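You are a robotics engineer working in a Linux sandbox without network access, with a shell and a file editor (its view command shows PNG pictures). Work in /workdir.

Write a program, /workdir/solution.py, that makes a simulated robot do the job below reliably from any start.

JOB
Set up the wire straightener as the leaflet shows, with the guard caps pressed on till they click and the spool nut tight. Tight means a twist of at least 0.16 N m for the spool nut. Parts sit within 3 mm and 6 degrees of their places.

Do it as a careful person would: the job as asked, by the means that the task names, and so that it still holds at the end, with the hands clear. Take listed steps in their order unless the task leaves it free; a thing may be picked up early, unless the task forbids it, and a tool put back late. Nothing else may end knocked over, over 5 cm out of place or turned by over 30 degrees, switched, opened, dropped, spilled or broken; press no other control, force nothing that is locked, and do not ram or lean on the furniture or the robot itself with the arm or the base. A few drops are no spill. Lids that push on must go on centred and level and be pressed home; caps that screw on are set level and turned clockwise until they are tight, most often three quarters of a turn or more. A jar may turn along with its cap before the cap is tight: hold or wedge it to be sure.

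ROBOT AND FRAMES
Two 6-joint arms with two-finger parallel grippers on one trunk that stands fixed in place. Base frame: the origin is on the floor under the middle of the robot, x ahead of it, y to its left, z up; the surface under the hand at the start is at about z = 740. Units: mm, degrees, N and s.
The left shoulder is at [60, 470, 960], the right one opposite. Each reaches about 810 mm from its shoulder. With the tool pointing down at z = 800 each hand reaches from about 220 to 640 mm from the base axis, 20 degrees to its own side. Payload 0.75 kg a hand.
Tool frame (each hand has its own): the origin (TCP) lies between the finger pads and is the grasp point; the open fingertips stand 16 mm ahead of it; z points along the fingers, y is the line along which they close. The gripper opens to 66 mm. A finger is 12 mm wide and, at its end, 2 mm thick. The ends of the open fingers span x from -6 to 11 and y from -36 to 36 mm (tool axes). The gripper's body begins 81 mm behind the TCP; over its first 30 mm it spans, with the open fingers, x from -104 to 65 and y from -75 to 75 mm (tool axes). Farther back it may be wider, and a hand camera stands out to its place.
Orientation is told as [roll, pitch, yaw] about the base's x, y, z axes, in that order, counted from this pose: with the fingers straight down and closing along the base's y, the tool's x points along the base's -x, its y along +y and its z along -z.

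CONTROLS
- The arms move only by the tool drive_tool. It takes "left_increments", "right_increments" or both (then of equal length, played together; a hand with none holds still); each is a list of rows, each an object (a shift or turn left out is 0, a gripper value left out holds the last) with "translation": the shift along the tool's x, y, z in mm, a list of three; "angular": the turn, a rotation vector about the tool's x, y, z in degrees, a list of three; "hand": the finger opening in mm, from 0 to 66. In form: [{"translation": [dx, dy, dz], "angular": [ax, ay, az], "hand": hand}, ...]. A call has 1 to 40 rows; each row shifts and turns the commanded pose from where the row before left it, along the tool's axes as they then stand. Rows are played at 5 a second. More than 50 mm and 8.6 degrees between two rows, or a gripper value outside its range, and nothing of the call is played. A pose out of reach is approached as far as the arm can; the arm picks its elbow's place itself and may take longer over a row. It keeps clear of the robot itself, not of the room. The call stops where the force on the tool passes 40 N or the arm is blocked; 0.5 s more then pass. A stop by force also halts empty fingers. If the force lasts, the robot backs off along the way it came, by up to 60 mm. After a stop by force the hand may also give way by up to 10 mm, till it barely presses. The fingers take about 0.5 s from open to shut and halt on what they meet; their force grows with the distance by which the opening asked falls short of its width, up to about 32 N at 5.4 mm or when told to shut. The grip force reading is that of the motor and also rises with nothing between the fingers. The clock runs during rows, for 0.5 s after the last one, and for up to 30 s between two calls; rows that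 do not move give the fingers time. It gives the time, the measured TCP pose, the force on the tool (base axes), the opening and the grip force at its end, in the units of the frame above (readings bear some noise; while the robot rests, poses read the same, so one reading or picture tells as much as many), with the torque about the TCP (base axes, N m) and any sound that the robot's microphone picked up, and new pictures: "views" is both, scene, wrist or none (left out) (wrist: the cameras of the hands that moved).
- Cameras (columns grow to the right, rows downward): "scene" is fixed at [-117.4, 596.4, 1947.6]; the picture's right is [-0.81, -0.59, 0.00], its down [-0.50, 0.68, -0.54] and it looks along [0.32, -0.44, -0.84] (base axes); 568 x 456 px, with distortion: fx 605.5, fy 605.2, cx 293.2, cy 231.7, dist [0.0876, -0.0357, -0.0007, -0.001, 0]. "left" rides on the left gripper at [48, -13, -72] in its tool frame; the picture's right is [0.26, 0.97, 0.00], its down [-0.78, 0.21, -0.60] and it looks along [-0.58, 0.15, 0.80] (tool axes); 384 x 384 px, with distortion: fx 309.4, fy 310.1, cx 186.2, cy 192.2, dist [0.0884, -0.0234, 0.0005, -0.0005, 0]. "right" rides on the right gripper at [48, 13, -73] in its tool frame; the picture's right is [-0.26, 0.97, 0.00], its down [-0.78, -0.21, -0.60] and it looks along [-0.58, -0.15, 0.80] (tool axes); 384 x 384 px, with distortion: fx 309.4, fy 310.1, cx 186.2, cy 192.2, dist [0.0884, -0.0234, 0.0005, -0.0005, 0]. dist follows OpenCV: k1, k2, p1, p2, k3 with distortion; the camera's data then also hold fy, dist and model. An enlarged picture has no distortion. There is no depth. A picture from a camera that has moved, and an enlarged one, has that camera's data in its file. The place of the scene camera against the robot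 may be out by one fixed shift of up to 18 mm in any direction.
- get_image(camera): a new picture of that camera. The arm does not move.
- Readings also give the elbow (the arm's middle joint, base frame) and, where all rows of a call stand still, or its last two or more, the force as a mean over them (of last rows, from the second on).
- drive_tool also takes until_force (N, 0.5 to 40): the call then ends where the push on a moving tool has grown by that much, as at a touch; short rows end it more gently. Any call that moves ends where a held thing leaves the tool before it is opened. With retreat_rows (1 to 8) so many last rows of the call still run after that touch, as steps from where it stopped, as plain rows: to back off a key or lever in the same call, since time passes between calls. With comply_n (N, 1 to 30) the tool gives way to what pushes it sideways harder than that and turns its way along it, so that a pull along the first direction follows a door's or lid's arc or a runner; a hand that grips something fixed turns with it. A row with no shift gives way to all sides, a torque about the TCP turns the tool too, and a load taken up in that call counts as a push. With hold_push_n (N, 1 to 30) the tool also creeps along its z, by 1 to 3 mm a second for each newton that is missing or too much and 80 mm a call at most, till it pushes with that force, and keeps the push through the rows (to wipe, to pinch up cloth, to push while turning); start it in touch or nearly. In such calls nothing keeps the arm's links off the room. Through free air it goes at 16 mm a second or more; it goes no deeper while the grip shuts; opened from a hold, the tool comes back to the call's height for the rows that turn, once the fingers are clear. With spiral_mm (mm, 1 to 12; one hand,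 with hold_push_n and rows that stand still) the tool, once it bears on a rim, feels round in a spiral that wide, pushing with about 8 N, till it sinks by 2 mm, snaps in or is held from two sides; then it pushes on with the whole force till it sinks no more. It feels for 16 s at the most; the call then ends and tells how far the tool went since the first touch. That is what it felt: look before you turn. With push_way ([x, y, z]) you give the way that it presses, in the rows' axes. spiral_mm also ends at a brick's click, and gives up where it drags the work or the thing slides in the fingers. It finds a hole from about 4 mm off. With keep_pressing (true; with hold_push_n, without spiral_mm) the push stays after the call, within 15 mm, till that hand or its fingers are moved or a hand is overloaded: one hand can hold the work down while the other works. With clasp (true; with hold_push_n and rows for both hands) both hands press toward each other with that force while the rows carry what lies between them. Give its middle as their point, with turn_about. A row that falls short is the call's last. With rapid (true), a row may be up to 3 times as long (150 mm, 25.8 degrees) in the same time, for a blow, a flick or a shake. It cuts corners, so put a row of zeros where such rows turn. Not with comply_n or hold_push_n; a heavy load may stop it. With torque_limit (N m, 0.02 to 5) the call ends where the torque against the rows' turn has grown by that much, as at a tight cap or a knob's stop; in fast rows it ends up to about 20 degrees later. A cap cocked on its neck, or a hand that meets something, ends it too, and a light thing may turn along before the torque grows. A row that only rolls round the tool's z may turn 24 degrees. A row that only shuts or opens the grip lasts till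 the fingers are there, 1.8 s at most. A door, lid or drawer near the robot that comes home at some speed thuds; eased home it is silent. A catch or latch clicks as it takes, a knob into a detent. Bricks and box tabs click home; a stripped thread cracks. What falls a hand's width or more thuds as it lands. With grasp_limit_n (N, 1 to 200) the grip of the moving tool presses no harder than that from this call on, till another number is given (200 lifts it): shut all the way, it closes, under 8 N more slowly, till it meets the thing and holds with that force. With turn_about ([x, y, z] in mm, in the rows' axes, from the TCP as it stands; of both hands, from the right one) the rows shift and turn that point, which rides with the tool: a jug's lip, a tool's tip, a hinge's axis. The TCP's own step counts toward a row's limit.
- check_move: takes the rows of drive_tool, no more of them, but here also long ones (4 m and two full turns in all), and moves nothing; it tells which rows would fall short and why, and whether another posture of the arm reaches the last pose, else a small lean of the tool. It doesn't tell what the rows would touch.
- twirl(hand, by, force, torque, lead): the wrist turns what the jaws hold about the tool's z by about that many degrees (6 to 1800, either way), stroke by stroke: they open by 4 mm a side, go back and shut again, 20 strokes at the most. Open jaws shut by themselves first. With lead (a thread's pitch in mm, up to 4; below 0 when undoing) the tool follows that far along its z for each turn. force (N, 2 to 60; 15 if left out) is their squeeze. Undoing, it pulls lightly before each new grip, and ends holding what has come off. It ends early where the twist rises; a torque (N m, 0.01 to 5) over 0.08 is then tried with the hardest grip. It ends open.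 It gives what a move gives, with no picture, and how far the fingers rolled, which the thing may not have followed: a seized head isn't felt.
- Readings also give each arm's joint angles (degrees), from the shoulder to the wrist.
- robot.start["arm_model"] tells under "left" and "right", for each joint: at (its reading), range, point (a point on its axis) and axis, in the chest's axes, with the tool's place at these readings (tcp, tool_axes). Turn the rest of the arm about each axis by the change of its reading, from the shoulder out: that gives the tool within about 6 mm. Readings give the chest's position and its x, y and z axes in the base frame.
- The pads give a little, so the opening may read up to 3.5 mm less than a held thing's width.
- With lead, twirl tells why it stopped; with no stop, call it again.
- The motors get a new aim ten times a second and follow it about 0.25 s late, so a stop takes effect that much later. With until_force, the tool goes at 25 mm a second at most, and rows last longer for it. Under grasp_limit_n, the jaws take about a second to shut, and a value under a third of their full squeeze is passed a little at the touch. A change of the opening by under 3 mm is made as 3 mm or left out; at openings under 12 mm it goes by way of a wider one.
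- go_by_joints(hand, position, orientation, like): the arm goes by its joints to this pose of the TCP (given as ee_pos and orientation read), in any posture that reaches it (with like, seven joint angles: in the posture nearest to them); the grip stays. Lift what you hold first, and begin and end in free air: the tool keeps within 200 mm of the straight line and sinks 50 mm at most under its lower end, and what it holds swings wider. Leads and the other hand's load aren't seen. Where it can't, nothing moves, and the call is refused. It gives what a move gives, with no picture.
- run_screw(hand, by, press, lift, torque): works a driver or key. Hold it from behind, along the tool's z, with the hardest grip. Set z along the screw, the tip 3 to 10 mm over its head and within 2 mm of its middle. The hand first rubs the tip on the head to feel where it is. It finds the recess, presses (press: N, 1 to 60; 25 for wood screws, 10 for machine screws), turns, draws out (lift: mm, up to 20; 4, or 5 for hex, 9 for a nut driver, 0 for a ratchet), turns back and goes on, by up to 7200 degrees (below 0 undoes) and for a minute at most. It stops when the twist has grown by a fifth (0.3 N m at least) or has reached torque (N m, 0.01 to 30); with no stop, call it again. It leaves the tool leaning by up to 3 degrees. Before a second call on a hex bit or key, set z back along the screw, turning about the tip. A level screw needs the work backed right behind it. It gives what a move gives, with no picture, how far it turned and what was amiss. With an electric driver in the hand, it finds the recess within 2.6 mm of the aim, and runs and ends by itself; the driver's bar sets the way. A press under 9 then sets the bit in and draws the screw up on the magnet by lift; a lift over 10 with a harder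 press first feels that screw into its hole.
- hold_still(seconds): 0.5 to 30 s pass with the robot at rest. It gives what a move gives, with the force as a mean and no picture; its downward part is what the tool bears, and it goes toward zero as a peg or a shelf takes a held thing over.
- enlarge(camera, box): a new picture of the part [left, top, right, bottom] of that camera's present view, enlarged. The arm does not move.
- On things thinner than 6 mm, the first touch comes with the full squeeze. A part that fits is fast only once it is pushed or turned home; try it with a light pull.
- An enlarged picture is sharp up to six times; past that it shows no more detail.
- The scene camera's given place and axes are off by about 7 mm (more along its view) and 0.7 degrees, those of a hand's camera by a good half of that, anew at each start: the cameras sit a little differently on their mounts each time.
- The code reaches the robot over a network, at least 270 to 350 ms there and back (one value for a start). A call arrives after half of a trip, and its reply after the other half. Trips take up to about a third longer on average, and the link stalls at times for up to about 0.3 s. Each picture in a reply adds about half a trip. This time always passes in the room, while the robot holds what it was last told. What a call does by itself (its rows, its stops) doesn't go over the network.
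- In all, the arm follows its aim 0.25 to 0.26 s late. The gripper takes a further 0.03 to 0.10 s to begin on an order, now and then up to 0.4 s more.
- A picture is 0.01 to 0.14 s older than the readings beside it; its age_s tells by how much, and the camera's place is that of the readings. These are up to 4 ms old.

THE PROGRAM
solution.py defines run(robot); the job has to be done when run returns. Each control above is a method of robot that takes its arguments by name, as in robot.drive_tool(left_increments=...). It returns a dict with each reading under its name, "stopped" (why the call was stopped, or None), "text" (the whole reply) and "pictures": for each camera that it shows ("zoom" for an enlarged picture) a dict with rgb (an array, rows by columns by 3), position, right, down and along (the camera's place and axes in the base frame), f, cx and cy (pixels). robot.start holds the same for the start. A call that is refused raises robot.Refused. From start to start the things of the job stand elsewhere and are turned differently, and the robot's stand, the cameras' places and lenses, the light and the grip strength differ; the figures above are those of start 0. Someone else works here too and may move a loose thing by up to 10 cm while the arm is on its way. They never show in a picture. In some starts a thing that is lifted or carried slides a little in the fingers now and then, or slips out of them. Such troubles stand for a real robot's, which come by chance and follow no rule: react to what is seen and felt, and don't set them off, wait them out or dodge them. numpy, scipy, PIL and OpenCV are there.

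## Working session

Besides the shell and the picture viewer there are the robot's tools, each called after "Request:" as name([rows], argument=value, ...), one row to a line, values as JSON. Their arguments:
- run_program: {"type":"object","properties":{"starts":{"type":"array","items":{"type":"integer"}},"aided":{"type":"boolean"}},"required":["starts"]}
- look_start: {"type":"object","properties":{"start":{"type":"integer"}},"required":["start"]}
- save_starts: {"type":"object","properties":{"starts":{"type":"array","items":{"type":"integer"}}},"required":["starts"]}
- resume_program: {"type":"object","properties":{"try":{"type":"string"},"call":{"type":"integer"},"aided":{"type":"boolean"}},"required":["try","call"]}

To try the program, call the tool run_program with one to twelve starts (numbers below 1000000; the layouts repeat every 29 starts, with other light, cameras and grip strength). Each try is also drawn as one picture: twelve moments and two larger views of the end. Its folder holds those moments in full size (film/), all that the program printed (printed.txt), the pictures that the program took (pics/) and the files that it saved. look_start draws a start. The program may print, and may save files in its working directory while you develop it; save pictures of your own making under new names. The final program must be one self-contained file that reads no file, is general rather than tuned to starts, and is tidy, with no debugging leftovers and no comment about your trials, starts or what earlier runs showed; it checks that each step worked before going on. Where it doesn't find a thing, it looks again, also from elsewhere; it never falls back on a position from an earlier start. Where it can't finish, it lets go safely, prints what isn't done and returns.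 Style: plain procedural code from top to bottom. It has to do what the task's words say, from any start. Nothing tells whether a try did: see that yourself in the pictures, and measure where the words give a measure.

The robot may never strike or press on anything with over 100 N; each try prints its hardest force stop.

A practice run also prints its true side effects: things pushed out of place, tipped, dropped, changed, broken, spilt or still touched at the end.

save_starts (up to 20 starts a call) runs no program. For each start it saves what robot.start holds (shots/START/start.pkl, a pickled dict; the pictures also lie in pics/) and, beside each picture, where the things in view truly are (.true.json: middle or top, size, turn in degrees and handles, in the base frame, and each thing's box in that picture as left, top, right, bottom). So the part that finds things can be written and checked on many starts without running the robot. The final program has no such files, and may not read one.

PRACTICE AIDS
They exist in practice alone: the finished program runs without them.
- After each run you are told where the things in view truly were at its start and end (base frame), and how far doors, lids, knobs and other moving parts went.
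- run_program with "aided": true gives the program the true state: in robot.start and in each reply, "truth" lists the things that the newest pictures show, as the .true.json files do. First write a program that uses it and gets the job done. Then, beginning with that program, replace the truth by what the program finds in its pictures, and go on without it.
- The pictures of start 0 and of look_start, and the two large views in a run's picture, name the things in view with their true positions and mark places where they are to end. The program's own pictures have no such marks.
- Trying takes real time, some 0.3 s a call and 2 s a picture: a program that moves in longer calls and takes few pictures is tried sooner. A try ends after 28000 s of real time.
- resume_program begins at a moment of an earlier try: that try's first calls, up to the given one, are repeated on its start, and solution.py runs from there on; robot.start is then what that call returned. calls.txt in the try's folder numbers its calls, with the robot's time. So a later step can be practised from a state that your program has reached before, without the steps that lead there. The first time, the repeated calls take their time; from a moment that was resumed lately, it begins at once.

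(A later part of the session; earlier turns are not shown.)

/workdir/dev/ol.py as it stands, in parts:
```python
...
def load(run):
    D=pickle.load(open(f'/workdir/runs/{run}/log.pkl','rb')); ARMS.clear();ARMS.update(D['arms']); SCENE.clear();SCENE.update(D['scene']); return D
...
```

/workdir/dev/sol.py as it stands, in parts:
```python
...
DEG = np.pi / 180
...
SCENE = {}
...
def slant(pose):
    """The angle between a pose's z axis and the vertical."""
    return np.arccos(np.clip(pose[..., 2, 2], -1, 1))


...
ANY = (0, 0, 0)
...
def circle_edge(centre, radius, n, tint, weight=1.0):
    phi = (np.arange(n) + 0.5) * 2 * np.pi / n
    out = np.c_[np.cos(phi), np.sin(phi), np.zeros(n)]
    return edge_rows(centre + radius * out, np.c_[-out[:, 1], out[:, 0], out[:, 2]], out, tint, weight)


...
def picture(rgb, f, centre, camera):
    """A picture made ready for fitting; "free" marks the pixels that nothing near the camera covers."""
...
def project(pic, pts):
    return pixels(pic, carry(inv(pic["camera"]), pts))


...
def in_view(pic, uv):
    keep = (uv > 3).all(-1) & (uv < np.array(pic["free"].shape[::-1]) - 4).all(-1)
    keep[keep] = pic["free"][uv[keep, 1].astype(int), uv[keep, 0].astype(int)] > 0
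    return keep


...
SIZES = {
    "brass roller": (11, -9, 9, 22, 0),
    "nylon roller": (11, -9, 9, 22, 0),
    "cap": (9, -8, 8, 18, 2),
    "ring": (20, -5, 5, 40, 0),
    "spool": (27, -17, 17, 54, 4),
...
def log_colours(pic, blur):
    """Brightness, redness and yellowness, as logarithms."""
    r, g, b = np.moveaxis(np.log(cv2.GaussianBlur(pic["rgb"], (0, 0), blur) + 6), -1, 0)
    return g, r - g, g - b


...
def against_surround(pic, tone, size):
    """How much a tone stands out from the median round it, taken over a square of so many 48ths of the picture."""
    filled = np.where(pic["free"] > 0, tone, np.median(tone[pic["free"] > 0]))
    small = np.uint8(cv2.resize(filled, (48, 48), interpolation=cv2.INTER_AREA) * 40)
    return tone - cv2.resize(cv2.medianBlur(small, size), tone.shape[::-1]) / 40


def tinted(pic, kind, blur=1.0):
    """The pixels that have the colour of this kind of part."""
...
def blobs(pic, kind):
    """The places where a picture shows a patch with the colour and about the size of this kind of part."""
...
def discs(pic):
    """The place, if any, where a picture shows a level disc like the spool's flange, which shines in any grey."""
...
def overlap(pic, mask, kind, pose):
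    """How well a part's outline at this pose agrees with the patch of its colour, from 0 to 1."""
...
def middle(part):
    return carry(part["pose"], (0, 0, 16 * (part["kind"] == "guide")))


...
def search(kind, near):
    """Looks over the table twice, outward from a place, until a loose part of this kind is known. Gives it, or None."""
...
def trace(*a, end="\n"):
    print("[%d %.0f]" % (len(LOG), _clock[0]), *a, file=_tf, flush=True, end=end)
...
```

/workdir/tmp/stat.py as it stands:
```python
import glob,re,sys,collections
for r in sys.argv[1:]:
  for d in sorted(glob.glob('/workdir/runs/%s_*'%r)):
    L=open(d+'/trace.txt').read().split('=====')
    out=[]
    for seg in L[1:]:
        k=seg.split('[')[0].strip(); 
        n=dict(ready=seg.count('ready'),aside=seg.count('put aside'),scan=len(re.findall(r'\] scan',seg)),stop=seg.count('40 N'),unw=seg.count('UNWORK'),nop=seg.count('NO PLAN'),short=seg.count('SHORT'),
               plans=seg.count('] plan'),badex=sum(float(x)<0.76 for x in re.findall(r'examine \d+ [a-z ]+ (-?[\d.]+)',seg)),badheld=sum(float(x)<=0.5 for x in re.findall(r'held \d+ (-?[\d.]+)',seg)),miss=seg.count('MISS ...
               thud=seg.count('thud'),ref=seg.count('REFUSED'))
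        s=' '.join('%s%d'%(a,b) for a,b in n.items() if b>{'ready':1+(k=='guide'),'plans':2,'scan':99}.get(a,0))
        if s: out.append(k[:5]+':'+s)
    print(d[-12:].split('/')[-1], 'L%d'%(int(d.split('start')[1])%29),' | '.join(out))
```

Request:
run_program(starts=[290,291,292,296,299,300,302,303,304,305,306,309])

```text
start 290: the program ran to its end; ended at 698 s after 411 calls; force stops 0; side effects: none; picture: runs/033_start290/film.png
truly, at the start (base frame, mm): straightener base middle [332.0, -13.0, 779.0], turned 93.0 degrees; brake ring middle [337.0, 426.0, 752.0], turned 108.0 degrees; wire spool middle [445.0, 263.0, 766.0], turned -169.0 degrees; brass roller middle [367.0, -300.0, 758.0], turned -170.0 degrees; nylon roller middle [303.0, -308.0, 758.0], turned -138.0 degrees; brass roller middle [351.0, -347.0, 758.0], turned -76.0 degrees; nylon roller middle [416.0, -367.0, 758.0], turned 15.0 degrees; brass roller middle [319.0, -375.0, 758.0], turned -148.0 degrees; roller guard middle [472.0, -329.0, 764.0], turned -77.0 degrees; wire guide middle [305.0, 282.0, 773.0], turned -92.0 degrees; wire guide middle [303.0, 217.0, 773.0], turned -92.0 degrees; spool nut middle [499.0, 374.0, 757.0], turned -167.0 degrees; guard cap middle [528.0, 255.0, 748.0], turned 25.0 degrees; guard cap middle [278.0, 188.0, 757.0], turned -75.0 degrees; spool board middle [381.0, 299.0, 751.0], turned -92.0 degrees; roller board middle [394.0, -347.0, 750.0], turned -77.0 degrees
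truly, at the end (base frame, mm): straightener base middle [332.0, -13.0, 779.0], turned 93.0 degrees; brake ring middle [337.0, 426.0, 752.0], turned 107.0 degrees; wire spool middle [444.0, 263.0, 766.0], turned -169.0 degrees; roller guard middle [331.0, 19.0, 794.0], turned 93.0 degrees; wire guide middle [336.0, -85.0, 769.0], turned -88.0 degrees; wire guide middle [324.0, 130.0, 769.0], turned -87.0 degrees; guard cap middle [316.0, -53.0, 806.0], turned -42.0 degrees; guard cap middle [278.0, 188.0, 757.0], turned -75.0 degrees; roller board middle [394.0, -347.0, 750.0], turned -77.0 degrees; spool board middle [381.0, 299.0, 751.0], turned -92.0 degrees
Not done: cap not fitted, ring not fitted, spool not fitted, nut not fitted, spool nut not tight.

start 291: the program ran to its end; ended at 1187 s after 562 calls; force stops 0; side effects: none; picture: runs/033_start291/film.png
truly, at the start (base frame, mm): straightener base middle [453.0, -59.0, 779.0], turned 134.0 degrees; brake ring middle [548.0, 141.0, 754.0], turned -158.0 degrees; wire spool middle [519.0, 238.0, 766.0], turned -112.0 degrees; brass roller middle [406.0, -310.0, 758.0], turned -38.0 degrees; nylon roller middle [314.0, -421.0, 749.0], turned -175.0 degrees; brass roller middle [421.0, -231.0, 750.0], turned -179.0 degrees; nylon roller middle [466.0, -327.0, 758.0], turned -109.0 degrees; brass roller middle [327.0, -341.0, 758.0], turned 77.0 degrees; roller guard middle [525.0, -370.0, 764.0], turned -90.0 degrees; wire guide middle [370.0, 240.0, 773.0], turned -90.0 degrees; wire guide middle [370.0, 175.0, 773.0], turned -90.0 degrees; spool nut middle [502.0, 393.0, 749.0], turned 95.0 degrees; guard cap middle [561.0, 351.0, 757.0], turned 1.0 degrees; guard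 cap middle [488.0, 336.0, 757.0], turned 18.0 degrees; spool board middle [445.0, 260.0, 751.0], turned -90.0 degrees; roller board middle [445.0, -370.0, 750.0], turned -90.0 degrees
truly, at the end (base frame, mm): straightener base middle [452.0, -60.0, 779.0], turned 133.0 degrees; brake ring middle [538.0, -152.0, 764.0], turned -167.0 degrees; wire spool middle [538.0, -151.0, 786.0], turned -75.0 degrees; roller guard middle [431.0, -37.0, 794.0], turned 133.0 degrees; wire guide middle [501.0, -113.0, 769.0], turned -47.0 degrees; wire guide middle [355.0, 44.0, 769.0], turned -47.0 degrees; spool nut middle [538.0, -151.0, 812.0], turned 95.0 degrees; guard cap middle [395.0, 28.0, 806.0], turned -58.0 degrees; guard cap middle [466.0, -102.0, 806.0], turned -41.0 degrees; roller board middle [446.0, -370.0, 750.0], turned -90.0 degrees; spool board middle [444.0, 261.0, 751.0], turned -90.0 degrees
The wire straightener is set up.

start 292: the program ran to its end; ended at 1034 s after 513 calls; force stops 0; side effects: none; picture: runs/033_start292/film.png
truly, at the start (base frame, mm): straightener base middle [325.0, -7.0, 779.0], turned -102.0 degrees; brake ring middle [360.0, 424.0, 753.0], turned -9.0 degrees; wire spool middle [516.0, 422.0, 763.0], turned 176.0 degrees; brass roller middle [339.0, -331.0, 758.0], turned 29.0 degrees; nylon roller middle [451.0, -210.0, 758.0], turned 80.0 degrees; brass roller middle [400.0, -293.0, 758.0], turned 125.0 degrees; nylon roller middle [441.0, -470.0, 750.0], turned -5.0 degrees; brass roller middle [325.0, -283.0, 758.0], turned -88.0 degrees; roller guard middle [476.0, -326.0, 764.0], turned -89.0 degrees; wire guide middle [317.0, 277.0, 773.0], turned -85.0 degrees; wire guide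 middle [323.0, 212.0, 773.0], turned -85.0 degrees; spool nut middle [409.0, 354.0, 757.0], turned -174.0 degrees; guard cap middle [458.0, 302.0, 757.0], turned -9.0 degrees; guard cap middle [282.0, 303.0, 757.0], turned 150.0 degrees; roller board middle [396.0, -327.0, 750.0], turned -89.0 degrees; spool board middle [390.0, 303.0, 751.0], turned -85.0 degrees
truly, at the end (base frame, mm): straightener base middle [324.0, -7.0, 779.0], turned -101.0 degrees; wire spool middle [349.0, 116.0, 786.0], turned 133.0 degrees; roller guard middle [318.0, -38.0, 794.0], turned -101.0 degrees; wire guide middle [296.0, -147.0, 769.0], turned 79.0 degrees; wire guide middle [338.0, 64.0, 769.0], turned -101.0 degrees; spool nut middle [348.0, 116.0, 812.0], turned 153.0 degrees; guard cap middle [350.0, 29.0, 806.0], turned -32.0 degrees; guard cap middle [286.0, -105.0, 806.0], turned -24.0 degrees; roller board middle [396.0, -327.0, 750.0], turned -89.0 degrees; spool board middle [390.0, 303.0, 751.0], turned -85.0 degrees
The wire straightener is set up.

start 296: the program ran to its end; ended at 1178 s after 609 calls; force stops 1, the hardest at 40 N; side effects: none; picture: runs/033_start296/film.png
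truly, at the start (base frame, mm): straightener base middle [504.0, 0.0, 779.0], turned -112.0 degrees; brake ring middle [518.0, 360.0, 754.0], turned -49.0 degrees; wire spool middle [600.0, 447.0, 762.0], turned 13.0 degrees; brass roller middle [538.0, -247.0, 758.0], turned 25.0 degrees; nylon roller middle [550.0, -453.0, 749.0], turned 6.0 degrees; brass roller middle [560.0, -337.0, 758.0], turned -22.0 degrees; nylon roller middle [479.0, -239.0, 758.0], turned 37.0 degrees; brass roller middle [689.0, -460.0, 750.0], turned -174.0 degrees; roller guard middle [675.0, -320.0, 764.0], turned -90.0 degrees; wire guide middle [520.0, 290.0, 773.0], turned -90.0 degrees; wire guide middle [520.0, 225.0, 773.0], turned -90.0 degrees; spool nut middle [685.0, 438.0, 752.0], turned 17.0 degrees; guard cap middle [647.0, 216.0, 757.0], turned 16.0 degrees; guard cap middle [462.0, 293.0, 748.0], turned -32.0 degrees; roller board middle [595.0, -320.0, 750.0], turned -90.0 degrees
truly, at the end (base frame, mm): straightener base middle [486.0, 12.0, 779.0], turned -120.0 degrees; brake ring middle [549.0, 120.0, 764.0], turned -98.0 degrees; wire spool middle [549.0, 121.0, 786.0], turned -79.0 degrees; roller guard middle [470.0, -16.0, 794.0], turned -120.0 degrees; wire guide middle [414.0, -111.0, 769.0], turned -120.0 degrees; wire guide middle [522.0, 75.0, 769.0], turned -121.0 degrees; spool nut middle [549.0, 121.0, 812.0], turned -88.0 degrees; guard cap middle [418.0, -68.0, 806.0], turned -20.0 degrees; guard cap middle [522.0, 38.0, 806.0], turned -79.0 degrees; spool board middle [595.0, 310.0, 751.0], turned -90.0 degrees; roller board middle [595.0, -320.0, 750.0], turned -90.0 degrees
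The wire straightener is set up.

start 299: the program ran to its end; ended at 1106 s after 557 calls; force stops 0; side effects: none; picture: runs/033_start299/film.png
truly, at the start (base frame, mm): straightener base middle [458.0, -40.0, 779.0], turned -3.0 degrees; brake ring middle [591.0, 218.0, 754.0], turned -22.0 degrees; wire spool middle [567.0, 305.0, 766.0], turned 178.0 degrees; brass roller middle [449.0, -231.0, 750.0], turned -4.0 degrees; nylon roller middle [386.0, -390.0, 758.0], turned 61.0 degrees; brass roller middle [486.0, -330.0, 758.0], turned -174.0 degrees; nylon roller middle [363.0, -252.0, 749.0], turned -77.0 degrees; brass roller middle [455.0, -417.0, 758.0], turned -15.0 degrees; roller guard middle [575.0, -370.0, 764.0], turned -90.0 degrees; wire guide middle [416.0, 217.0, 773.0], turned -100.0 degrees; wire guide middle [405.0, 153.0, 773.0], turned -100.0 degrees; spool nut middle [567.0, 161.0, 757.0], turned -146.0 degrees; guard cap middle [515.0, 215.0, 757.0], turned -64.0 degrees; roller board middle [495.0, -370.0, 750.0], turned -90.0 degrees; spool board middle [493.0, 224.0, 751.0], turned -100.0 degrees
truly, at the end (base frame, mm): straightener base middle [442.0, -70.0, 779.0], turned -17.0 degrees; brake ring middle [323.0, -34.0, 764.0], turned -64.0 degrees; wire spool middle [323.0, -34.0, 786.0], turned 112.0 degrees; roller guard middle [473.0, -80.0, 794.0], turned 163.0 degrees; wire guide middle [374.0, -49.0, 769.0], turned -17.0 degrees; wire guide middle [579.0, -112.0, 769.0], turned -17.0 degrees; spool nut middle [323.0, -33.0, 812.0], turned -176.0 degrees; guard cap middle [409.0, -41.0, 806.0], turned -94.0 degrees; guard cap middle [537.0, -118.0, 806.0], turned -90.0 degrees; roller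 board middle [495.0, -370.0, 750.0], turned -90.0 degrees; spool board middle [492.0, 226.0, 751.0], turned -100.0 degrees
The wire straightener is set up.

start 300: the program ran to its end; ended at 1162 s after 578 calls; force stops 0; side effects: none; picture: runs/033_start300/film.png
truly, at the start (base frame, mm): straightener base middle [361.0, 8.0, 779.0], turned -88.0 degrees; brake ring middle [437.0, 392.0, 754.0], turned -53.0 degrees; wire spool middle [373.0, 280.0, 766.0], turned 84.0 degrees; brass roller middle [369.0, -217.0, 758.0], turned -52.0 degrees; nylon roller middle [313.0, -432.0, 758.0], turned 87.0 degrees; brass roller middle [382.0, -302.0, 758.0], turned 120.0 degrees; nylon roller middle [380.0, -376.0, 758.0], turned 143.0 degrees; brass roller middle [438.0, -222.0, 758.0], turned 103.0 degrees; roller guard middle [475.0, -342.0, 764.0], turned -96.0 degrees; wire guide middle [319.0, 294.0, 773.0], turned -87.0 degrees; wire guide middle [322.0, 229.0, 773.0], turned -87.0 degrees; spool nut middle [266.0, 282.0, 752.0], turned -94.0 degrees; guard cap middle [310.0, 337.0, 757.0], turned 136.0 degrees; guard cap middle [470.0, 208.0, 757.0], turned 153.0 degrees; roller board middle [395.0, -334.0, 750.0], turned -96.0 degrees; spool board middle [393.0, 318.0, 751.0], turned -87.0 degrees
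truly, at the end (base frame, mm): straightener base middle [360.0, 8.0, 779.0], turned -87.0 degrees; brake ring middle [354.0, 133.0, 764.0], turned -80.0 degrees; wire spool middle [354.0, 133.0, 786.0], turned 46.0 degrees; roller guard middle [361.0, -24.0, 794.0], turned -87.0 degrees; wire guide middle [367.0, -134.0, 769.0], turned 93.0 degrees; wire guide middle [357.0, 80.0, 769.0], turned 93.0 degrees; spool nut middle [354.0, 133.0, 812.0], turned 166.0 degrees; guard cap middle [376.0, 49.0, 806.0], turned 168.0 degrees; guard cap middle [347.0, -96.0, 806.0], turned 126.0 degrees; roller board middle [395.0, -334.0, 750.0], turned -96.0 degrees; spool board middle [392.0, 318.0, 751.0], turned -88.0 degrees
The wire straightener is set up.

start 302: the program ran to its end; ended at 1078 s after 528 calls; force stops 0; side effects: none; picture: runs/033_start302/film.png
truly, at the start (base frame, mm): straightener base middle [403.0, -43.0, 779.0], turned 69.0 degrees; brake ring middle [454.0, 394.0, 751.0], turned -77.0 degrees; wire spool middle [537.0, 309.0, 766.0], turned 68.0 degrees; brass roller middle [454.0, -236.0, 749.0], turned -82.0 degrees; nylon roller middle [349.0, -455.0, 758.0], turned -102.0 degrees; brass roller middle [411.0, -393.0, 758.0], turned -77.0 degrees; nylon roller middle [330.0, -310.0, 758.0], turned -138.0 degrees; brass roller middle [374.0, -519.0, 750.0], turned 4.0 degrees; roller guard middle [522.0, -372.0, 764.0], turned -87.0 degrees; wire guide middle [343.0, 246.0, 773.0], turned -92.0 degrees; wire guide middle [340.0, 181.0, 773.0], turned -92.0 degrees; spool nut middle [392.0, 347.0, 757.0], turned -165.0 degrees; guard cap middle [379.0, 197.0, 757.0], turned -57.0 degrees; guard cap middle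 [361.0, 282.0, 757.0], turned -90.0 degrees; roller board middle [442.0, -376.0, 750.0], turned -87.0 degrees; spool board middle [419.0, 263.0, 751.0], turned -92.0 degrees
truly, at the end (base frame, mm): straightener base middle [395.0, -38.0, 779.0], turned 65.0 degrees; brake ring middle [342.0, -151.0, 764.0], turned 126.0 degrees; wire spool middle [342.0, -150.0, 786.0], turned 109.0 degrees; roller guard middle [408.0, -9.0, 794.0], turned -115.0 degrees; wire guide middle [364.0, -103.0, 769.0], turned 65.0 degrees; wire guide middle [456.0, 92.0, 769.0], turned -115.0 degrees; spool nut middle [342.0, -151.0, 812.0], turned 35.0 degrees; guard cap middle [456.0, 49.0, 806.0], turned -88.0 degrees; guard cap middle [362.0, -66.0, 806.0], turned -33.0 degrees; roller board middle [442.0, -376.0, 750.0], turned -87.0 degrees; spool board middle [418.0, 264.0, 751.0], turned -93.0 degrees
The wire straightener is set up.

start 303: the program ran to its end; ended at 775 s after 432 calls; force stops 0; side effects: none; picture: runs/033_start303/film.png
truly, at the start (base frame, mm): straightener base middle [495.0, 7.0, 779.0], turned -87.0 degrees; brake ring middle [481.0, 387.0, 754.0], turned -148.0 degrees; wire spool middle [587.0, 385.0, 766.0], turned -71.0 degrees; brass roller middle [458.0, -318.0, 758.0], turned -79.0 degrees; nylon roller middle [402.0, -233.0, 758.0], turned -145.0 degrees; brass roller middle [481.0, -195.0, 749.0], turned -40.0 degrees; nylon roller middle [469.0, -390.0, 758.0], turned -100.0 degrees; brass roller middle [629.0, -185.0, 749.0], turned -121.0 degrees; roller guard middle [556.0, -353.0, 764.0], turned -96.0 degrees; wire guide middle [427.0, 296.0, 773.0], turned -91.0 degrees; wire guide middle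 [426.0, 231.0, 773.0], turned -91.0 degrees; spool nut middle [361.0, 417.0, 748.0], turned -140.0 degrees; guard cap middle [466.0, 286.0, 757.0], turned 168.0 degrees; guard cap middle [396.0, 302.0, 757.0], turned -90.0 degrees; roller board middle [477.0, -344.0, 750.0], turned -96.0 degrees
truly, at the end (base frame, mm): straightener base middle [495.0, 7.0, 779.0], turned -87.0 degrees; brake ring middle [481.0, 387.0, 754.0], turned -148.0 degrees; wire spool middle [587.0, 385.0, 766.0], turned -72.0 degrees; roller guard middle [497.0, -26.0, 794.0], turned 93.0 degrees; wire guide middle [503.0, -136.0, 769.0], turned -86.0 degrees; wire guide middle [491.0, 79.0, 769.0], turned -87.0 degrees; spool nut middle [361.0, 417.0, 748.0], turned -140.0 degrees; guard cap middle [511.0, 48.0, 806.0], turned 143.0 degrees; guard cap middle [397.0, 303.0, 757.0], turned -91.0 degrees; roller board middle [477.0, -344.0, 750.0], turned -96.0 degrees; spool board middle [503.0, 314.0, 751.0], turned -91.0 degrees
Not done: cap not fitted, ring not fitted, spool not fitted, nut not fitted, spool nut not tight.

start 304: the program ran to its end; ended at 1045 s after 518 calls; force stops 0; side effects: none; picture: runs/033_start304/film.png
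truly, at the start (base frame, mm): straightener base middle [422.0, -7.0, 779.0], turned -109.0 degrees; brake ring middle [464.0, 203.0, 754.0], turned 6.0 degrees; wire spool middle [594.0, 373.0, 766.0], turned -18.0 degrees; brass roller middle [454.0, -208.0, 758.0], turned -15.0 degrees; nylon roller middle [451.0, -406.0, 758.0], turned -16.0 degrees; brass roller middle [494.0, -301.0, 758.0], turned 73.0 degrees; nylon roller middle [400.0, -455.0, 749.0], turned -17.0 degrees; brass roller middle [400.0, -219.0, 758.0], turned 91.0 degrees; roller guard middle [575.0, -320.0, 764.0], turned -90.0 degrees; wire guide middle [420.0, 290.0, 773.0], turned -90.0 degrees; wire guide middle [420.0, 225.0, 773.0], turned -90.0 degrees; spool nut middle [468.0, 443.0, 748.0], turned 113.0 degrees; guard cap middle [500.0, 258.0, 757.0], turned 171.0 degrees; guard cap middle [495.0, 355.0, 757.0], turned -109.0 degrees; spool board middle [495.0, 310.0, 751.0], turned -90.0 degrees; roller board middle [495.0, -320.0, 750.0], turned -90.0 degrees
truly, at the end (base frame, mm): straightener base middle [421.0, -7.0, 779.0], turned -109.0 degrees; brake ring middle [462.0, 112.0, 764.0], turned -34.0 degrees; wire spool middle [462.0, 111.0, 786.0], turned -91.0 degrees; nylon roller middle [408.0, -13.0, 781.0], turned 46.0 degrees; nylon roller middle [394.0, -55.0, 781.0], turned 139.0 degrees; roller guard middle [411.0, -37.0, 794.0], turned -109.0 degrees; wire guide middle [376.0, -142.0, 769.0], turned -108.0 degrees; wire guide middle [445.0, 61.0, 769.0], turned -109.0 degrees; spool nut middle [462.0, 112.0, 812.0], turned -22.0 degrees; guard cap middle [371.0, -99.0, 806.0], turned 135.0 degrees; guard cap middle [451.0, 25.0, 806.0], turned -135.0 degrees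; spool board middle [495.0, 311.0, 751.0], turned -90.0 degrees; roller board middle [495.0, -320.0, 750.0], turned -90.0 degrees
The wire straightener is set up.

start 305: the program ran to its end; ended at 1102 s after 539 calls; force stops 0; side effects: none; picture: runs/033_start305/film.png
truly, at the start (base frame, mm): straightener base middle [404.0, -53.0, 779.0], turned -99.0 degrees; brake ring middle [491.0, 384.0, 754.0], turned -109.0 degrees; wire spool middle [438.0, 243.0, 766.0], turned 6.0 degrees; brass roller middle [422.0, -272.0, 758.0], turned 14.0 degrees; nylon roller middle [349.0, -383.0, 758.0], turned -147.0 degrees; brass roller middle [454.0, -328.0, 758.0], turned 128.0 degrees; nylon roller middle [302.0, -257.0, 750.0], turned 92.0 degrees; brass roller middle [370.0, -298.0, 758.0], turned -26.0 degrees; roller guard middle [527.0, -372.0, 764.0], turned -90.0 degrees; wire guide middle [375.0, 240.0, 773.0], turned -78.0 degrees; wire guide middle [388.0, 177.0, 773.0], turned -78.0 degrees; spool nut middle [543.0, 179.0, 757.0], turned 155.0 degrees; guard cap middle [367.0, 141.0, 757.0], turned 15.0 degrees; guard cap middle [549.0, 278.0, 757.0], turned -3.0 degrees; roller board middle [447.0, -372.0, 750.0], turned -90.0 degrees; spool board middle [445.0, 275.0, 751.0], turned -78.0 degrees
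truly, at the end (base frame, mm): straightener base middle [403.0, -52.0, 779.0], turned -99.0 degrees; brake ring middle [421.0, 71.0, 764.0], turned -124.0 degrees; wire spool middle [421.0, 72.0, 786.0], turned -57.0 degrees; roller guard middle [398.0, -83.0, 794.0], turned -98.0 degrees; wire guide middle [381.0, -193.0, 769.0], turned -99.0 degrees; wire guide middle [413.0, 19.0, 769.0], turned -98.0 degrees; spool nut middle [421.0, 72.0, 812.0], turned 128.0 degrees; guard cap middle [369.0, -152.0, 806.0], turned 69.0 degrees; guard cap middle [426.0, -15.0, 806.0], turned -30.0 degrees; roller board middle [447.0, -372.0, 750.0], turned -90.0 degrees; spool board middle [445.0, 276.0, 751.0], turned -79.0 degrees
The wire straightener is set up.

start 306: the program ran to its end; ended at 1074 s after 539 calls; force stops 0; side effects: none; picture: runs/033_start306/film.png
truly, at the start (base frame, mm): straightener base middle [466.0, -47.0, 779.0], turned -83.0 degrees; brake ring middle [372.0, 377.0, 752.0], turned 17.0 degrees; wire spool middle [547.0, 375.0, 766.0], turned 74.0 degrees; brass roller middle [500.0, -360.0, 758.0], turned 84.0 degrees; nylon roller middle [472.0, -502.0, 753.0], turned -146.0 degrees; brass roller middle [442.0, -374.0, 758.0], turned 123.0 degrees; nylon roller middle [362.0, -344.0, 749.0], turned -115.0 degrees; brass roller middle [444.0, -435.0, 758.0], turned -90.0 degrees; roller guard middle [575.0, -370.0, 764.0], turned -90.0 degrees; wire guide middle [430.0, 253.0, 773.0], turned -87.0 degrees; wire guide middle [433.0, 189.0, 773.0], turned -87.0 degrees; spool nut middle [402.0, 301.0, 757.0], turned 157.0 degrees; guard cap middle [370.0, 128.0, 748.0], turned 2.0 degrees; guard cap middle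 [532.0, 163.0, 757.0], turned -133.0 degrees; spool board middle [504.0, 277.0, 751.0], turned -87.0 degrees; roller board middle [495.0, -370.0, 750.0], turned -90.0 degrees
truly, at the end (base frame, mm): straightener base middle [465.0, -47.0, 779.0], turned -82.0 degrees; wire spool middle [448.0, 77.0, 786.0], turned 111.0 degrees; roller guard middle [469.0, -78.0, 794.0], turned -82.0 degrees; wire guide middle [484.0, -189.0, 769.0], turned -82.0 degrees; wire guide middle [455.0, 25.0, 769.0], turned -82.0 degrees; spool nut middle [449.0, 77.0, 812.0], turned 159.0 degrees; guard cap middle [478.0, -5.0, 806.0], turned 5.0 degrees; guard cap middle [461.0, -152.0, 806.0], turned 169.0 degrees; roller board middle [495.0, -370.0, 750.0], turned -90.0 degrees; spool board middle [504.0, 277.0, 751.0], turned -87.0 degrees
The wire straightener is set up.

start 309: the program ran to its end; ended at 1065 s after 512 calls; force stops 0; side effects: none; picture: runs/033_start309/film.png
truly, at the start (base frame, mm): straightener base middle [463.0, -83.0, 779.0], turned -13.0 degrees; brake ring middle [543.0, 174.0, 754.0], turned -89.0 degrees; wire spool middle [560.0, 384.0, 766.0], turned 101.0 degrees; brass roller middle [427.0, -275.0, 758.0], turned 24.0 degrees; nylon roller middle [352.0, -413.0, 750.0], turned 84.0 degrees; brass roller middle [504.0, -381.0, 758.0], turned -69.0 degrees; nylon roller middle [454.0, -457.0, 758.0], turned 138.0 degrees; brass roller middle [394.0, -363.0, 758.0], turned 172.0 degrees; roller guard middle [575.0, -370.0, 764.0], turned -90.0 degrees; wire guide middle [390.0, 257.0, 773.0], turned -90.0 degrees; wire guide middle [390.0, 192.0, 773.0], turned -90.0 degrees; spool nut middle [582.0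, 257.0, 757.0], turned 147.0 degrees; guard cap middle [491.0, 395.0, 757.0], turned -47.0 degrees; guard cap middle [363.0, 286.0, 757.0], turned -22.0 degrees; spool board middle [465.0, 277.0, 751.0], turned -90.0 degrees; roller board middle [495.0, -370.0, 750.0], turned -90.0 degrees
truly, at the end (base frame, mm): straightener base middle [463.0, -83.0, 779.0], turned -13.0 degrees; brake ring middle [342.0, -54.0, 764.0], turned -138.0 degrees; wire spool middle [341.0, -54.0, 786.0], turned 49.0 degrees; roller guard middle [494.0, -90.0, 794.0], turned 167.0 degrees; wire guide middle [602.0, -115.0, 769.0], turned 167.0 degrees; wire guide middle [393.0, -66.0, 769.0], turned 167.0 degrees; spool nut middle [341.0, -54.0, 812.0], turned 97.0 degrees; guard cap middle [428.0, -56.0, 806.0], turned -84.0 degrees; guard cap middle [560.0, -124.0, 806.0], turned -82.0 degrees; spool board middle [464.0, 278.0, 751.0], turned -90.0 degrees; roller board middle [495.0, -370.0, 750.0], turned -90.0 degrees
The wire straightener is set up.
```

```bash
cd /workdir; python tmp/stat.py 033; for s in 290 303; do echo "--- $s"; sed -n '/===== cap/,$p' runs/033_start$s/trace.txt | cut -c1-170 | head -60; done
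```

```text
033_start290 L0 
033_start291 L1 
033_start292 L2 brass:badex1 | cap:aside1
033_start296 L6 guide:aside1 | brass:badex1
033_start299 L9 cap:plans3 badex1
033_start300 L10 guide:ready3 aside1 | nut:short1
033_start302 L12 nut:ready3
033_start303 L13 guide:plans3
033_start304 L14 nylon:badex1
033_start305 L15 brass:badex1
033_start306 L16 
033_start309 L19 
--- 290
[289 494] ===== cap [-40.   18.   46.2]
[293 504] examine 92 cap 0.90 [-3.7  0.1  0.6] 1 gap -2.0
[293 504] plan left tilt 6 > 6 lift 3 seat
[296 512] take [ 0.1 -0.9 -0.2] [297 513] width -1.7
[300 520] held 93 0.79 [ 0.5  0.2 -0.8] [-0.8 -2.7  0.1]
[301 520] base 94 0.85 100 [-2.1 -0.5  0.3  0.4  0.4  0.2]
[303 523] ready [-0.2  0.7 -0.3]
[304 525] feel 0 [-0.2  0.9 -7.2] [-7.2 14.9  0.9]
[305 526] HEARD snap
[305 526] press 8 [ 0.4 -0.7 -2.6] [-5.3 10.3 11.5] snap
[306 528] press 12 [ 0.4 -0.8 -2.7] [-3.   6.3 17.5] None
[309 532] ===== cap [104.  -18.   46.2]
[316 541] scan 98 cap cap [606. 119. 760.] 91 0.64
[319 546] scan 100 cap cap [606. 120. 751.] 132 0.62
[334 572] scan 108 cap cap [742. 278. 754.] 1 0.56
[339 581] scan 111 cap cap [ 473. -255.  760.] 89 0.30
[340 581] scan 112 cap cap [331. -57. 769.] 89 0.45
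[343 589] scan 114 cap cap [ 469. -221.  755.] 91 0.16
[348 598] scan 117 cap cap [ 266. -271.  761.] 91 0.66
[349 598] scan 118 cap cap [ 488. -363.  766.] 91 0.38
[350 598] scan 119 cap cap [ 470. -232.  757.] 90 0.20
[366 626] scan 126 cap cap [616. 115. 747.] 90 0.71
[374 638] scan 130 cap cap [613. 113. 747.] 91 0.62
[396 672] scan 140 cap cap [ 473. -231.  756.] 90 0.27
[401 681] scan 143 cap cap [ 471. -228.  756.] 91 0.17
[408 693] FAILED
[411 698] END ['cap not fitted', 'ring not fitted', 'spool not fitted', 'nut not fitted', 'spool nut not tight']
[411 698] real 983
--- 303
[320 599] ===== cap [-40.   18.   46.2]
[323 608] examine 93 cap 0.89 [-1.9 -2.7  0.8] 1 gap -2.6
[323 608] plan left tilt 19 > 18 lift 3 seat
[327 616] take [-0.2 -1.1 -0.9] [328 618] width -1.1
[331 623] held 94 0.78 [-0.4  0.3 -0.7] [-1.   1.4  0.3]
[332 623] base 95 0.73 65 [-0.7  0.9 -0.4 -0.5 -0.3 -0.2]
[333 626] ready [ 0.7 -0.2  1.4]
[334 627] feel 0 [-0.3  0.9 -3.9] [-4.4  4.8  2.9]
[335 628] down [ 0.8 -0.3  1.5] [-2.2  1.9  3.1]
[336 630] press 8 [-0.8  0.9 -3.8] [0.2 1.6 9.5] None
[337 631] HEARD snap
[337 631] press 12 [-0.4  0.5 -4.8] [-3.4  4.4 14.1] snap
[338 633] press 16 [-0.3  0.3 -5. ] [-9.3  7.7 19.5] None
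[341 638] ===== cap [104.  -18.   46.2]
[359 664] scan 104 cap cap [202.  98. 750.] 90 0.55
[406 731] scan 126 cap cap [423. 204. 747.] 89 0.55
[407 731] scan 127 cap cap [ 567. -284.  766.] 150 0.61
[430 770] FAILED
[432 775] END ['cap not fitted', 'ring not fitted', 'spool not fitted', 'nut not fitted', 'spool nut not tight']
[432 775] real 1018
```

```bash
cd /workdir; cat > tmp/t51.py <<'EOF'
import sys,pickle,numpy as np,cv2
from sol import *
import sol
rows=[]
for run,P in (("033_start290",(278,188,757)),("033_start303",(396,302,757))):
    D=pickle.load(open('/workdir/runs/%s/log.pkl'%run,'rb'))
    SCENE.update(D['scene']); print([(p['kind'],np.round(p['pose'][:3,3]),round(p['worth'],2)) for p in SCENE['parts'] if p['seat'] is None])
    row=[]
    for i,p in enumerate(D['pics']):
        if p['f']>330 or i<20: continue
        pic=picture(p['rgb'],p['f'],p['c'],p['camera']); pic['free']=np.unpackbits(p['free']).reshape(384,384)
        uv=project(pic,np.array([P],float))
        if not in_view(pic,uv)[0] or (uv<25).any() or (uv>359).any(): continue
        u,v=np.int32(uv[0]); m=tinted(pic,'cap')
        b=[(np.round(x['place']),x['whole']) for x in blobs(pic,'cap') if np.linalg.norm(x['place']-P)<40]
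        print(run,i,p['hand'],u,v,b)
        im=np.pad(p['rgb'],((60,60),(60,60),(0,0)))[v:v+120,u:u+120]; mm=np.pad(m,60)[v:v+120,u:u+120]
        row.append(np.vstack([cv2.resize(im,(160,160)),cv2.resize(np.dstack([mm*255]*3),(160,160))]))
    row=(row+[np.zeros((320,160,3),np.uint8)]*8)[:8]
    rows.append(np.hstack(row))
cv2.imwrite('/workdir/tmp/a.png',np.vstack(rows)[...,::-1])
EOF
./py tmp/t51.py
```

```text
[('ring', array([329., 431., 749.]), np.float64(1.06)), ('nut', array([491., 381., 758.]), np.float64(1.11)), ('spool', array([441., 268., 765.]), np.float64(1.2))]
033_start290 31 left 193 35 []
033_start290 35 left 302 130 [(array([277., 196., 757.]), np.False_)]
033_start290 67 right 277 279 [(array([278., 193., 757.]), np.True_)]
033_start290 73 right 270 229 [(array([279., 195., 757.]), np.True_)]
033_start290 78 right 311 313 []
033_start290 83 right 295 234 [(array([278., 195., 757.]), np.False_)]
033_start290 86 right 283 267 []
033_start290 88 right 284 264 []
033_start290 90 right 288 258 []
033_start290 91 right 288 257 []
033_start290 97 left 182 32 []
033_start290 101 left 115 244 []
033_start290 104 left 271 132 [(array([277., 193., 757.]), np.False_)]
033_start290 109 right 213 252 []
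033_start290 115 right 310 345 []
033_start290 128 left 146 152 []
033_start290 137 right 321 266 []
[('spool', array([587., 386., 763.]), np.float64(1.29)), ('ring', array([482., 389., 749.]), np.float64(1.26)), ('nut', array([361., 420., 742.]), np.float64(1.14))]
033_start303 20 left 77 148 [(array([397., 312., 757.]), np.False_)]
033_start303 27 left 306 54 [(array([401., 295., 757.]), np.True_)]
033_start303 32 left 264 182 [(array([401., 294., 757.]), np.False_)]
033_start303 96 left 156 34 []
033_start303 99 left 188 176 [(array([400., 297., 757.]), np.True_)]
033_start303 108 right 296 266 []
033_start303 120 left 259 89 []
```

View /workdir/tmp/a.png

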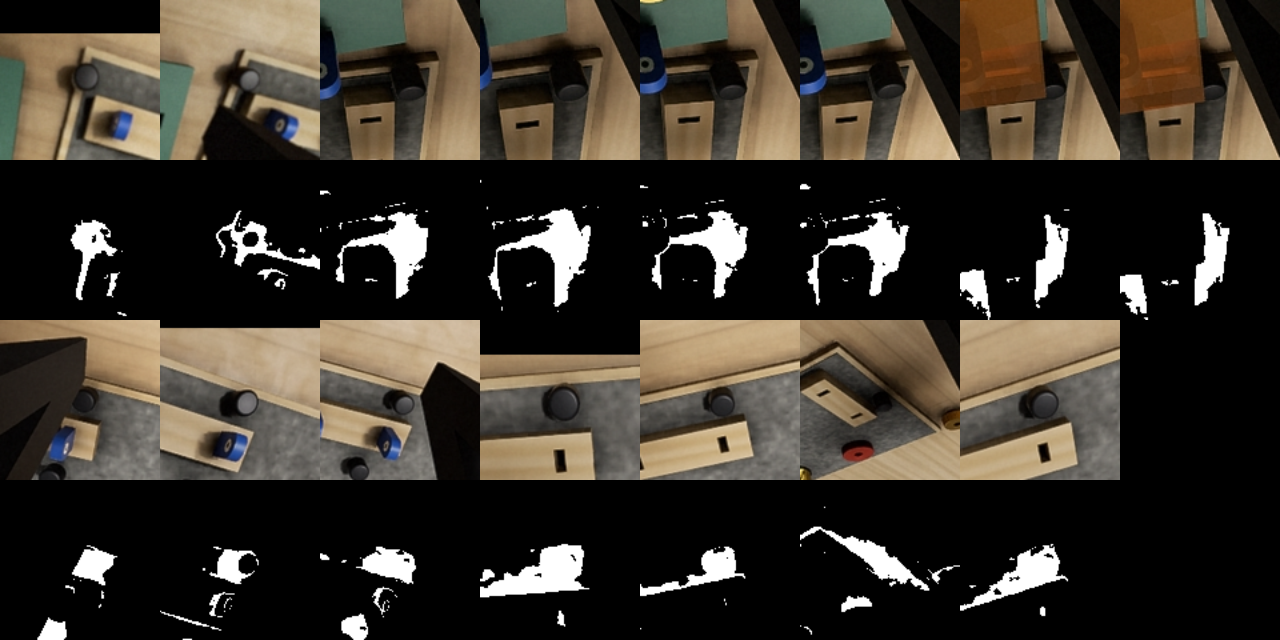

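```bash
cd /workdir; cat > tmp/t52.py <<'EOF'
# dataset: wide pictures + positions of parts as first examined
import sys,pickle,numpy as np,re,glob
from sol import *
out=[]
for d in sorted(glob.glob('/workdir/runs/02[0389]_*')+glob.glob('/workdir/runs/033_*')):
    D=pickle.load(open(d+'/log.pkl','rb')); T=open(d+'/trace.txt').read()
    parts=[]
    for seg in T.split('=====')[1:]:
        for m in re.finditer(r'examine (\d+) ([a-z ]+) (-?[\d.]+)',seg):
            i,k,w=int(m[1]),m[2],float(m[3])
            if w<0.76: continue
            f=max(D['pics'][i]['fits'],key=lambda x:x[0])
            moved=float(re.search(r'examine \d+ [a-z ]+ (-?[\d.]+)',seg)[1])<0.76
            parts.append(dict(kind=k,id=i,worth=w,place=middle({'kind':k,'pose':f[1]}),lean=slant(f[1])/DEG,moved=moved)); break
    if d.endswith('033_start290'): parts.append(dict(kind='cap',id=999,worth=0,place=np.array([278,192,757.]),lean=0,moved=False))
    if d.endswith('033_start303'): parts.append(dict(kind='cap',id=999,worth=0,place=np.array([398,299,757.]),lean=0,moved=False))
    first=min(int(x) for x in re.findall(r'scan (\d+)',T))-3
    pics=[(i,{k:p[k] for k in ('rgb','f','c','camera','free','hand','width','tool')}) for i,p in enumerate(D['pics']) if p['f']<330 and i>=first and p['width']>64 and p['tool'][2,3]>880]
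    out.append(dict(run=d.split('/')[-1],parts=parts,pics=pics,scene={k:D['scene'][k] for k in ('boards','fixtures','base')}))
pickle.dump(out,open('/workdir/tmp/wide.pkl','wb'))
print(len(out),sum(len(o['pics']) for o in out))
for k in SIZES:
    w=np.sort([p['worth'] for o in out for p in o['parts'] if p['kind']==k and p['worth']]); print(k,len(w),w[:10],np.median(w))
EOF
./py tmp/t52.py
cat > tmp/t53.py <<'EOF'
import sys,pickle,numpy as np
from sol import *
R=pickle.load(open('/workdir/tmp/wide.pkl','rb'))
res={k:[] for k in SIZES}
for o in R:
    pics=[]
    for i,p in o['pics']:
        pic=picture(p['rgb'],p['f'],p['c'],p['camera']); pic['free']=np.unpackbits(p['free']).reshape(384,384); pics.append((i,pic,{}))
    for part in o['parts']:
        if part['moved']: continue
        k=part['kind']; n=h=0
        for i,pic,c in pics:
            if i>part['id']: continue
            r=min(SIZES[k][0],30)*1.6
            if np.linalg.norm(part['place']-pic['camera'][:3,3])>420 or not in_view(pic,project(pic,part['place']+circle_edge((0,0,0),r,12,ANY)[:,:3])).all(): continue
            if k not in c: c[k]=blobs(pic,k)+(discs(pic) if k=='spool' else [])
            n+=1; h+=any((b['whole'] or k=='guard') and np.linalg.norm((b['place']-part['place'])[:2])<(45 if k=='guard' else 22) for b in c[k])
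        res[k].append((h,n,o['run'][-3:]))
for k,v in res.items():
    print(k,'%.2f'%(sum(a[0] for a in v)/sum(a[1] for a in v)),' '.join('%d/%d(%s)'%a for a in sorted(v,key=lambda a:(a[0]+0.5)/(a[1]+1))[:9]))
EOF
./py tmp/t53.py
```

```text
60 1158
brass roller 167 [1.13 1.14 1.15 1.16 1.17 1.17 1.18 1.19 1.2  1.2 ] 1.25
nylon roller 110 [0.89 0.91 0.96 0.99 1.   1.04 1.06 1.06 1.06 1.07] 1.1549999999999998
cap 108 [0.78 0.78 0.8  0.8  0.81 0.82 0.82 0.83 0.83 0.83] 0.93
ring 53 [1.   1.06 1.09 1.1  1.11 1.11 1.11 1.12 1.12 1.12] 1.2
spool 53 [1.04 1.06 1.07 1.07 1.08 1.08 1.09 1.1  1.11 1.11] 1.19
nut 53 [0.85 0.95 0.98 0.98 0.99 0.99 0.99 1.01 1.01 1.03] 1.12
guide 114 [0.78 0.78 0.79 0.79 0.79 0.79 0.8  0.81 0.81 0.82] 1.14
guard 55 [0.88 0.9  0.94 0.96 0.96 0.98 1.01 1.02 1.03 1.04] 1.14
brass roller 0.96 1/5(113) 1/3(106) 1/3(187) 1/3(305) 1/2(120) 0/0(t93) 0/0(151) 1/2(290) 0/0(296)
nylon roller 0.98 1/5(221) 3/4(187) 1/1(106) 1/1(107) 1/1(114) 1/1(t93) 1/1(151) 1/1(153) 1/1(153)
cap 0.88 0/8(290) 1/8(305) 1/3(105) 2/5(303) 1/2(210) 1/2(220) 1/2(296) 1/2(305) 2/3(152)
ring 0.95 1/5(229) 1/2(181) 0/0(191) 1/1(114) 1/1(120) 1/1(149) 1/1(167) 1/1(179) 1/1(183)
spool 1.00 0/0(t90) 0/0(148) 0/0(186) 0/0(206) 0/0(300) 1/1(107) 1/1(120) 1/1(t93) 1/1(151)
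nut 0.80 1/3(148) 0/0(120) 0/0(151) 1/2(153) 1/2(167) 1/2(179) 1/2(181) 1/2(186) 1/2(188)
guide 0.96 1/5(210) 1/2(120) 1/2(186) 0/0(229) 2/3(181) 2/3(187) 3/4(306) 1/1(105) 1/1(113)
guard 1.00 0/0(107) 0/0(114) 0/0(149) 0/0(171) 0/0(179) 0/0(181) 0/0(188) 0/0(210) 0/0(211)
```

```bash
cd /workdir; cat > tmp/t54.py <<'EOF'
import sys,pickle,numpy as np,re,glob,cv2
from sol import *
R={o['run']:o for o in pickle.load(open('/workdir/tmp/wide.pkl','rb'))}
out=[]
for run,o in R.items():
    d='/workdir/runs/'+run
    D=pickle.load(open(d+'/log.pkl','rb')); T=open(d+'/trace.txt').read()
    caps=[p['place'] for p in o['parts'] if p['kind']=='cap']
    for m in re.finditer(r'(examine|scan) (\d+) cap (?:cap \[.*?\] \d+ )?(-?[\d.]+)',T):
        i,w=int(m[2]),float(m[3]); p=D['pics'][i]
        if not p['fits']: continue
        pic=picture(p['rgb'],p['f'],p['c'],p['camera']); pic['free']=np.unpackbits(p['free']).reshape(384,384)
        sc,pose,uv=max(p['fits'],key=lambda x:x[0]+0.15*(np.abs(x[1][2,:3]).max()>0.995)+0.2*np.log(np.clip(len(x[2])*x[0],1,150)/100))
        near=min([np.linalg.norm((c-pose[:3,3])[:2]) for c in caps]+[999])
        b,r,y=log_colours(pic,2); ov=[]
        for size in (15,25,35):
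            mask=np.uint8((against_surround(pic,b+np.maximum(r,0),size)<-0.6)&(y<0.35)&(y>-0.2)&(r>-0.2)&(pic['free']>0)); ov.append(overlap(pic,mask,'cap',pose))
        out.append(dict(run=run,i=i,what=m[1],w=w,sc=sc,n=len(uv),near=near,ov=ov,rgb=cv2.resize(p['rgb'],(128,128)),pose=pose))
pickle.dump(out,open('/workdir/tmp/caps.pkl','wb'))
np.set_printoptions(precision=2,suppress=True,linewidth=200)
for what in('scan','examine'):
  for t in(True,False):
    S=[x for x in out if x['what']==what and (x['near']<16)==t]
    if not S: continue
    print(what,t,len(S),'worth',np.percentile([x['w'] for x in S],[0,3,10,50,90,97,100]),'score',np.percentile([x['sc'] for x in S],[0,10,50,90,100]),'n',np.percentile([x['n'] for x in S],[0,10,50,100]))
    print('   overlap',[np.percentile([x['ov'][k] for x in S],[5,50,95]) for k in range(3)])
F=sorted([x for x in out if x['near']>=16],key=lambda x:-x['w'])[:20]; Tt=sorted([x for x in out if x['near']<16],key=lambda x:x['w'])[:20]
ims=[]
for x in F+Tt:
    im=x['rgb'].copy(); cv2.putText(im,'%s %.2f %s'%(x['run'][-3:],x['w'],x['what'][0]),(1,12),0,0.42,(255,255,0),1); ims.append(im)
cv2.imwrite('/workdir/tmp/a.png',np.vstack([np.hstack(ims[k:k+10]) for k in range(0,40,10)])[...,::-1])
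EOF
./py tmp/t54.py
```

```text
scan True 145 worth [0.63 0.71 0.95 1.06 1.13 1.17 1.2 ] score [0.49 0.74 0.8  0.86 0.93] n [ 86. 147. 152. 152.]
   overlap [array([0.22, 0.37, 0.69]), array([0.3 , 0.66, 0.89]), array([0.33, 0.72, 0.89])]
scan False 141 worth [0.12 0.19 0.26 0.62 1.01 1.15 1.19] score [0.17 0.31 0.53 0.8  0.9 ] n [ 86. 119. 122. 152.]
   overlap [array([0.  , 0.05, 0.43]), array([0.  , 0.22, 0.66]), array([0.  , 0.3 , 0.73])]
examine True 119 worth [0.12 0.8  0.83 0.93 1.06 1.1  1.14] score [0.24 0.67 0.75 0.82 0.88] n [125. 147. 152. 152.]
   overlap [array([0.05, 0.2 , 0.32]), array([0.16, 0.52, 0.78]), array([0.25, 0.75, 0.92])]
examine False 57 worth [-0.14  0.1   0.9   0.96  1.03  1.11  1.13] score [0.1  0.73 0.77 0.84 0.9 ] n [ 86.  130.6 152.  152. ]
   overlap [array([0.01, 0.26, 0.34]), array([0.02, 0.54, 0.87]), array([0.03, 0.71, 0.89])]
```

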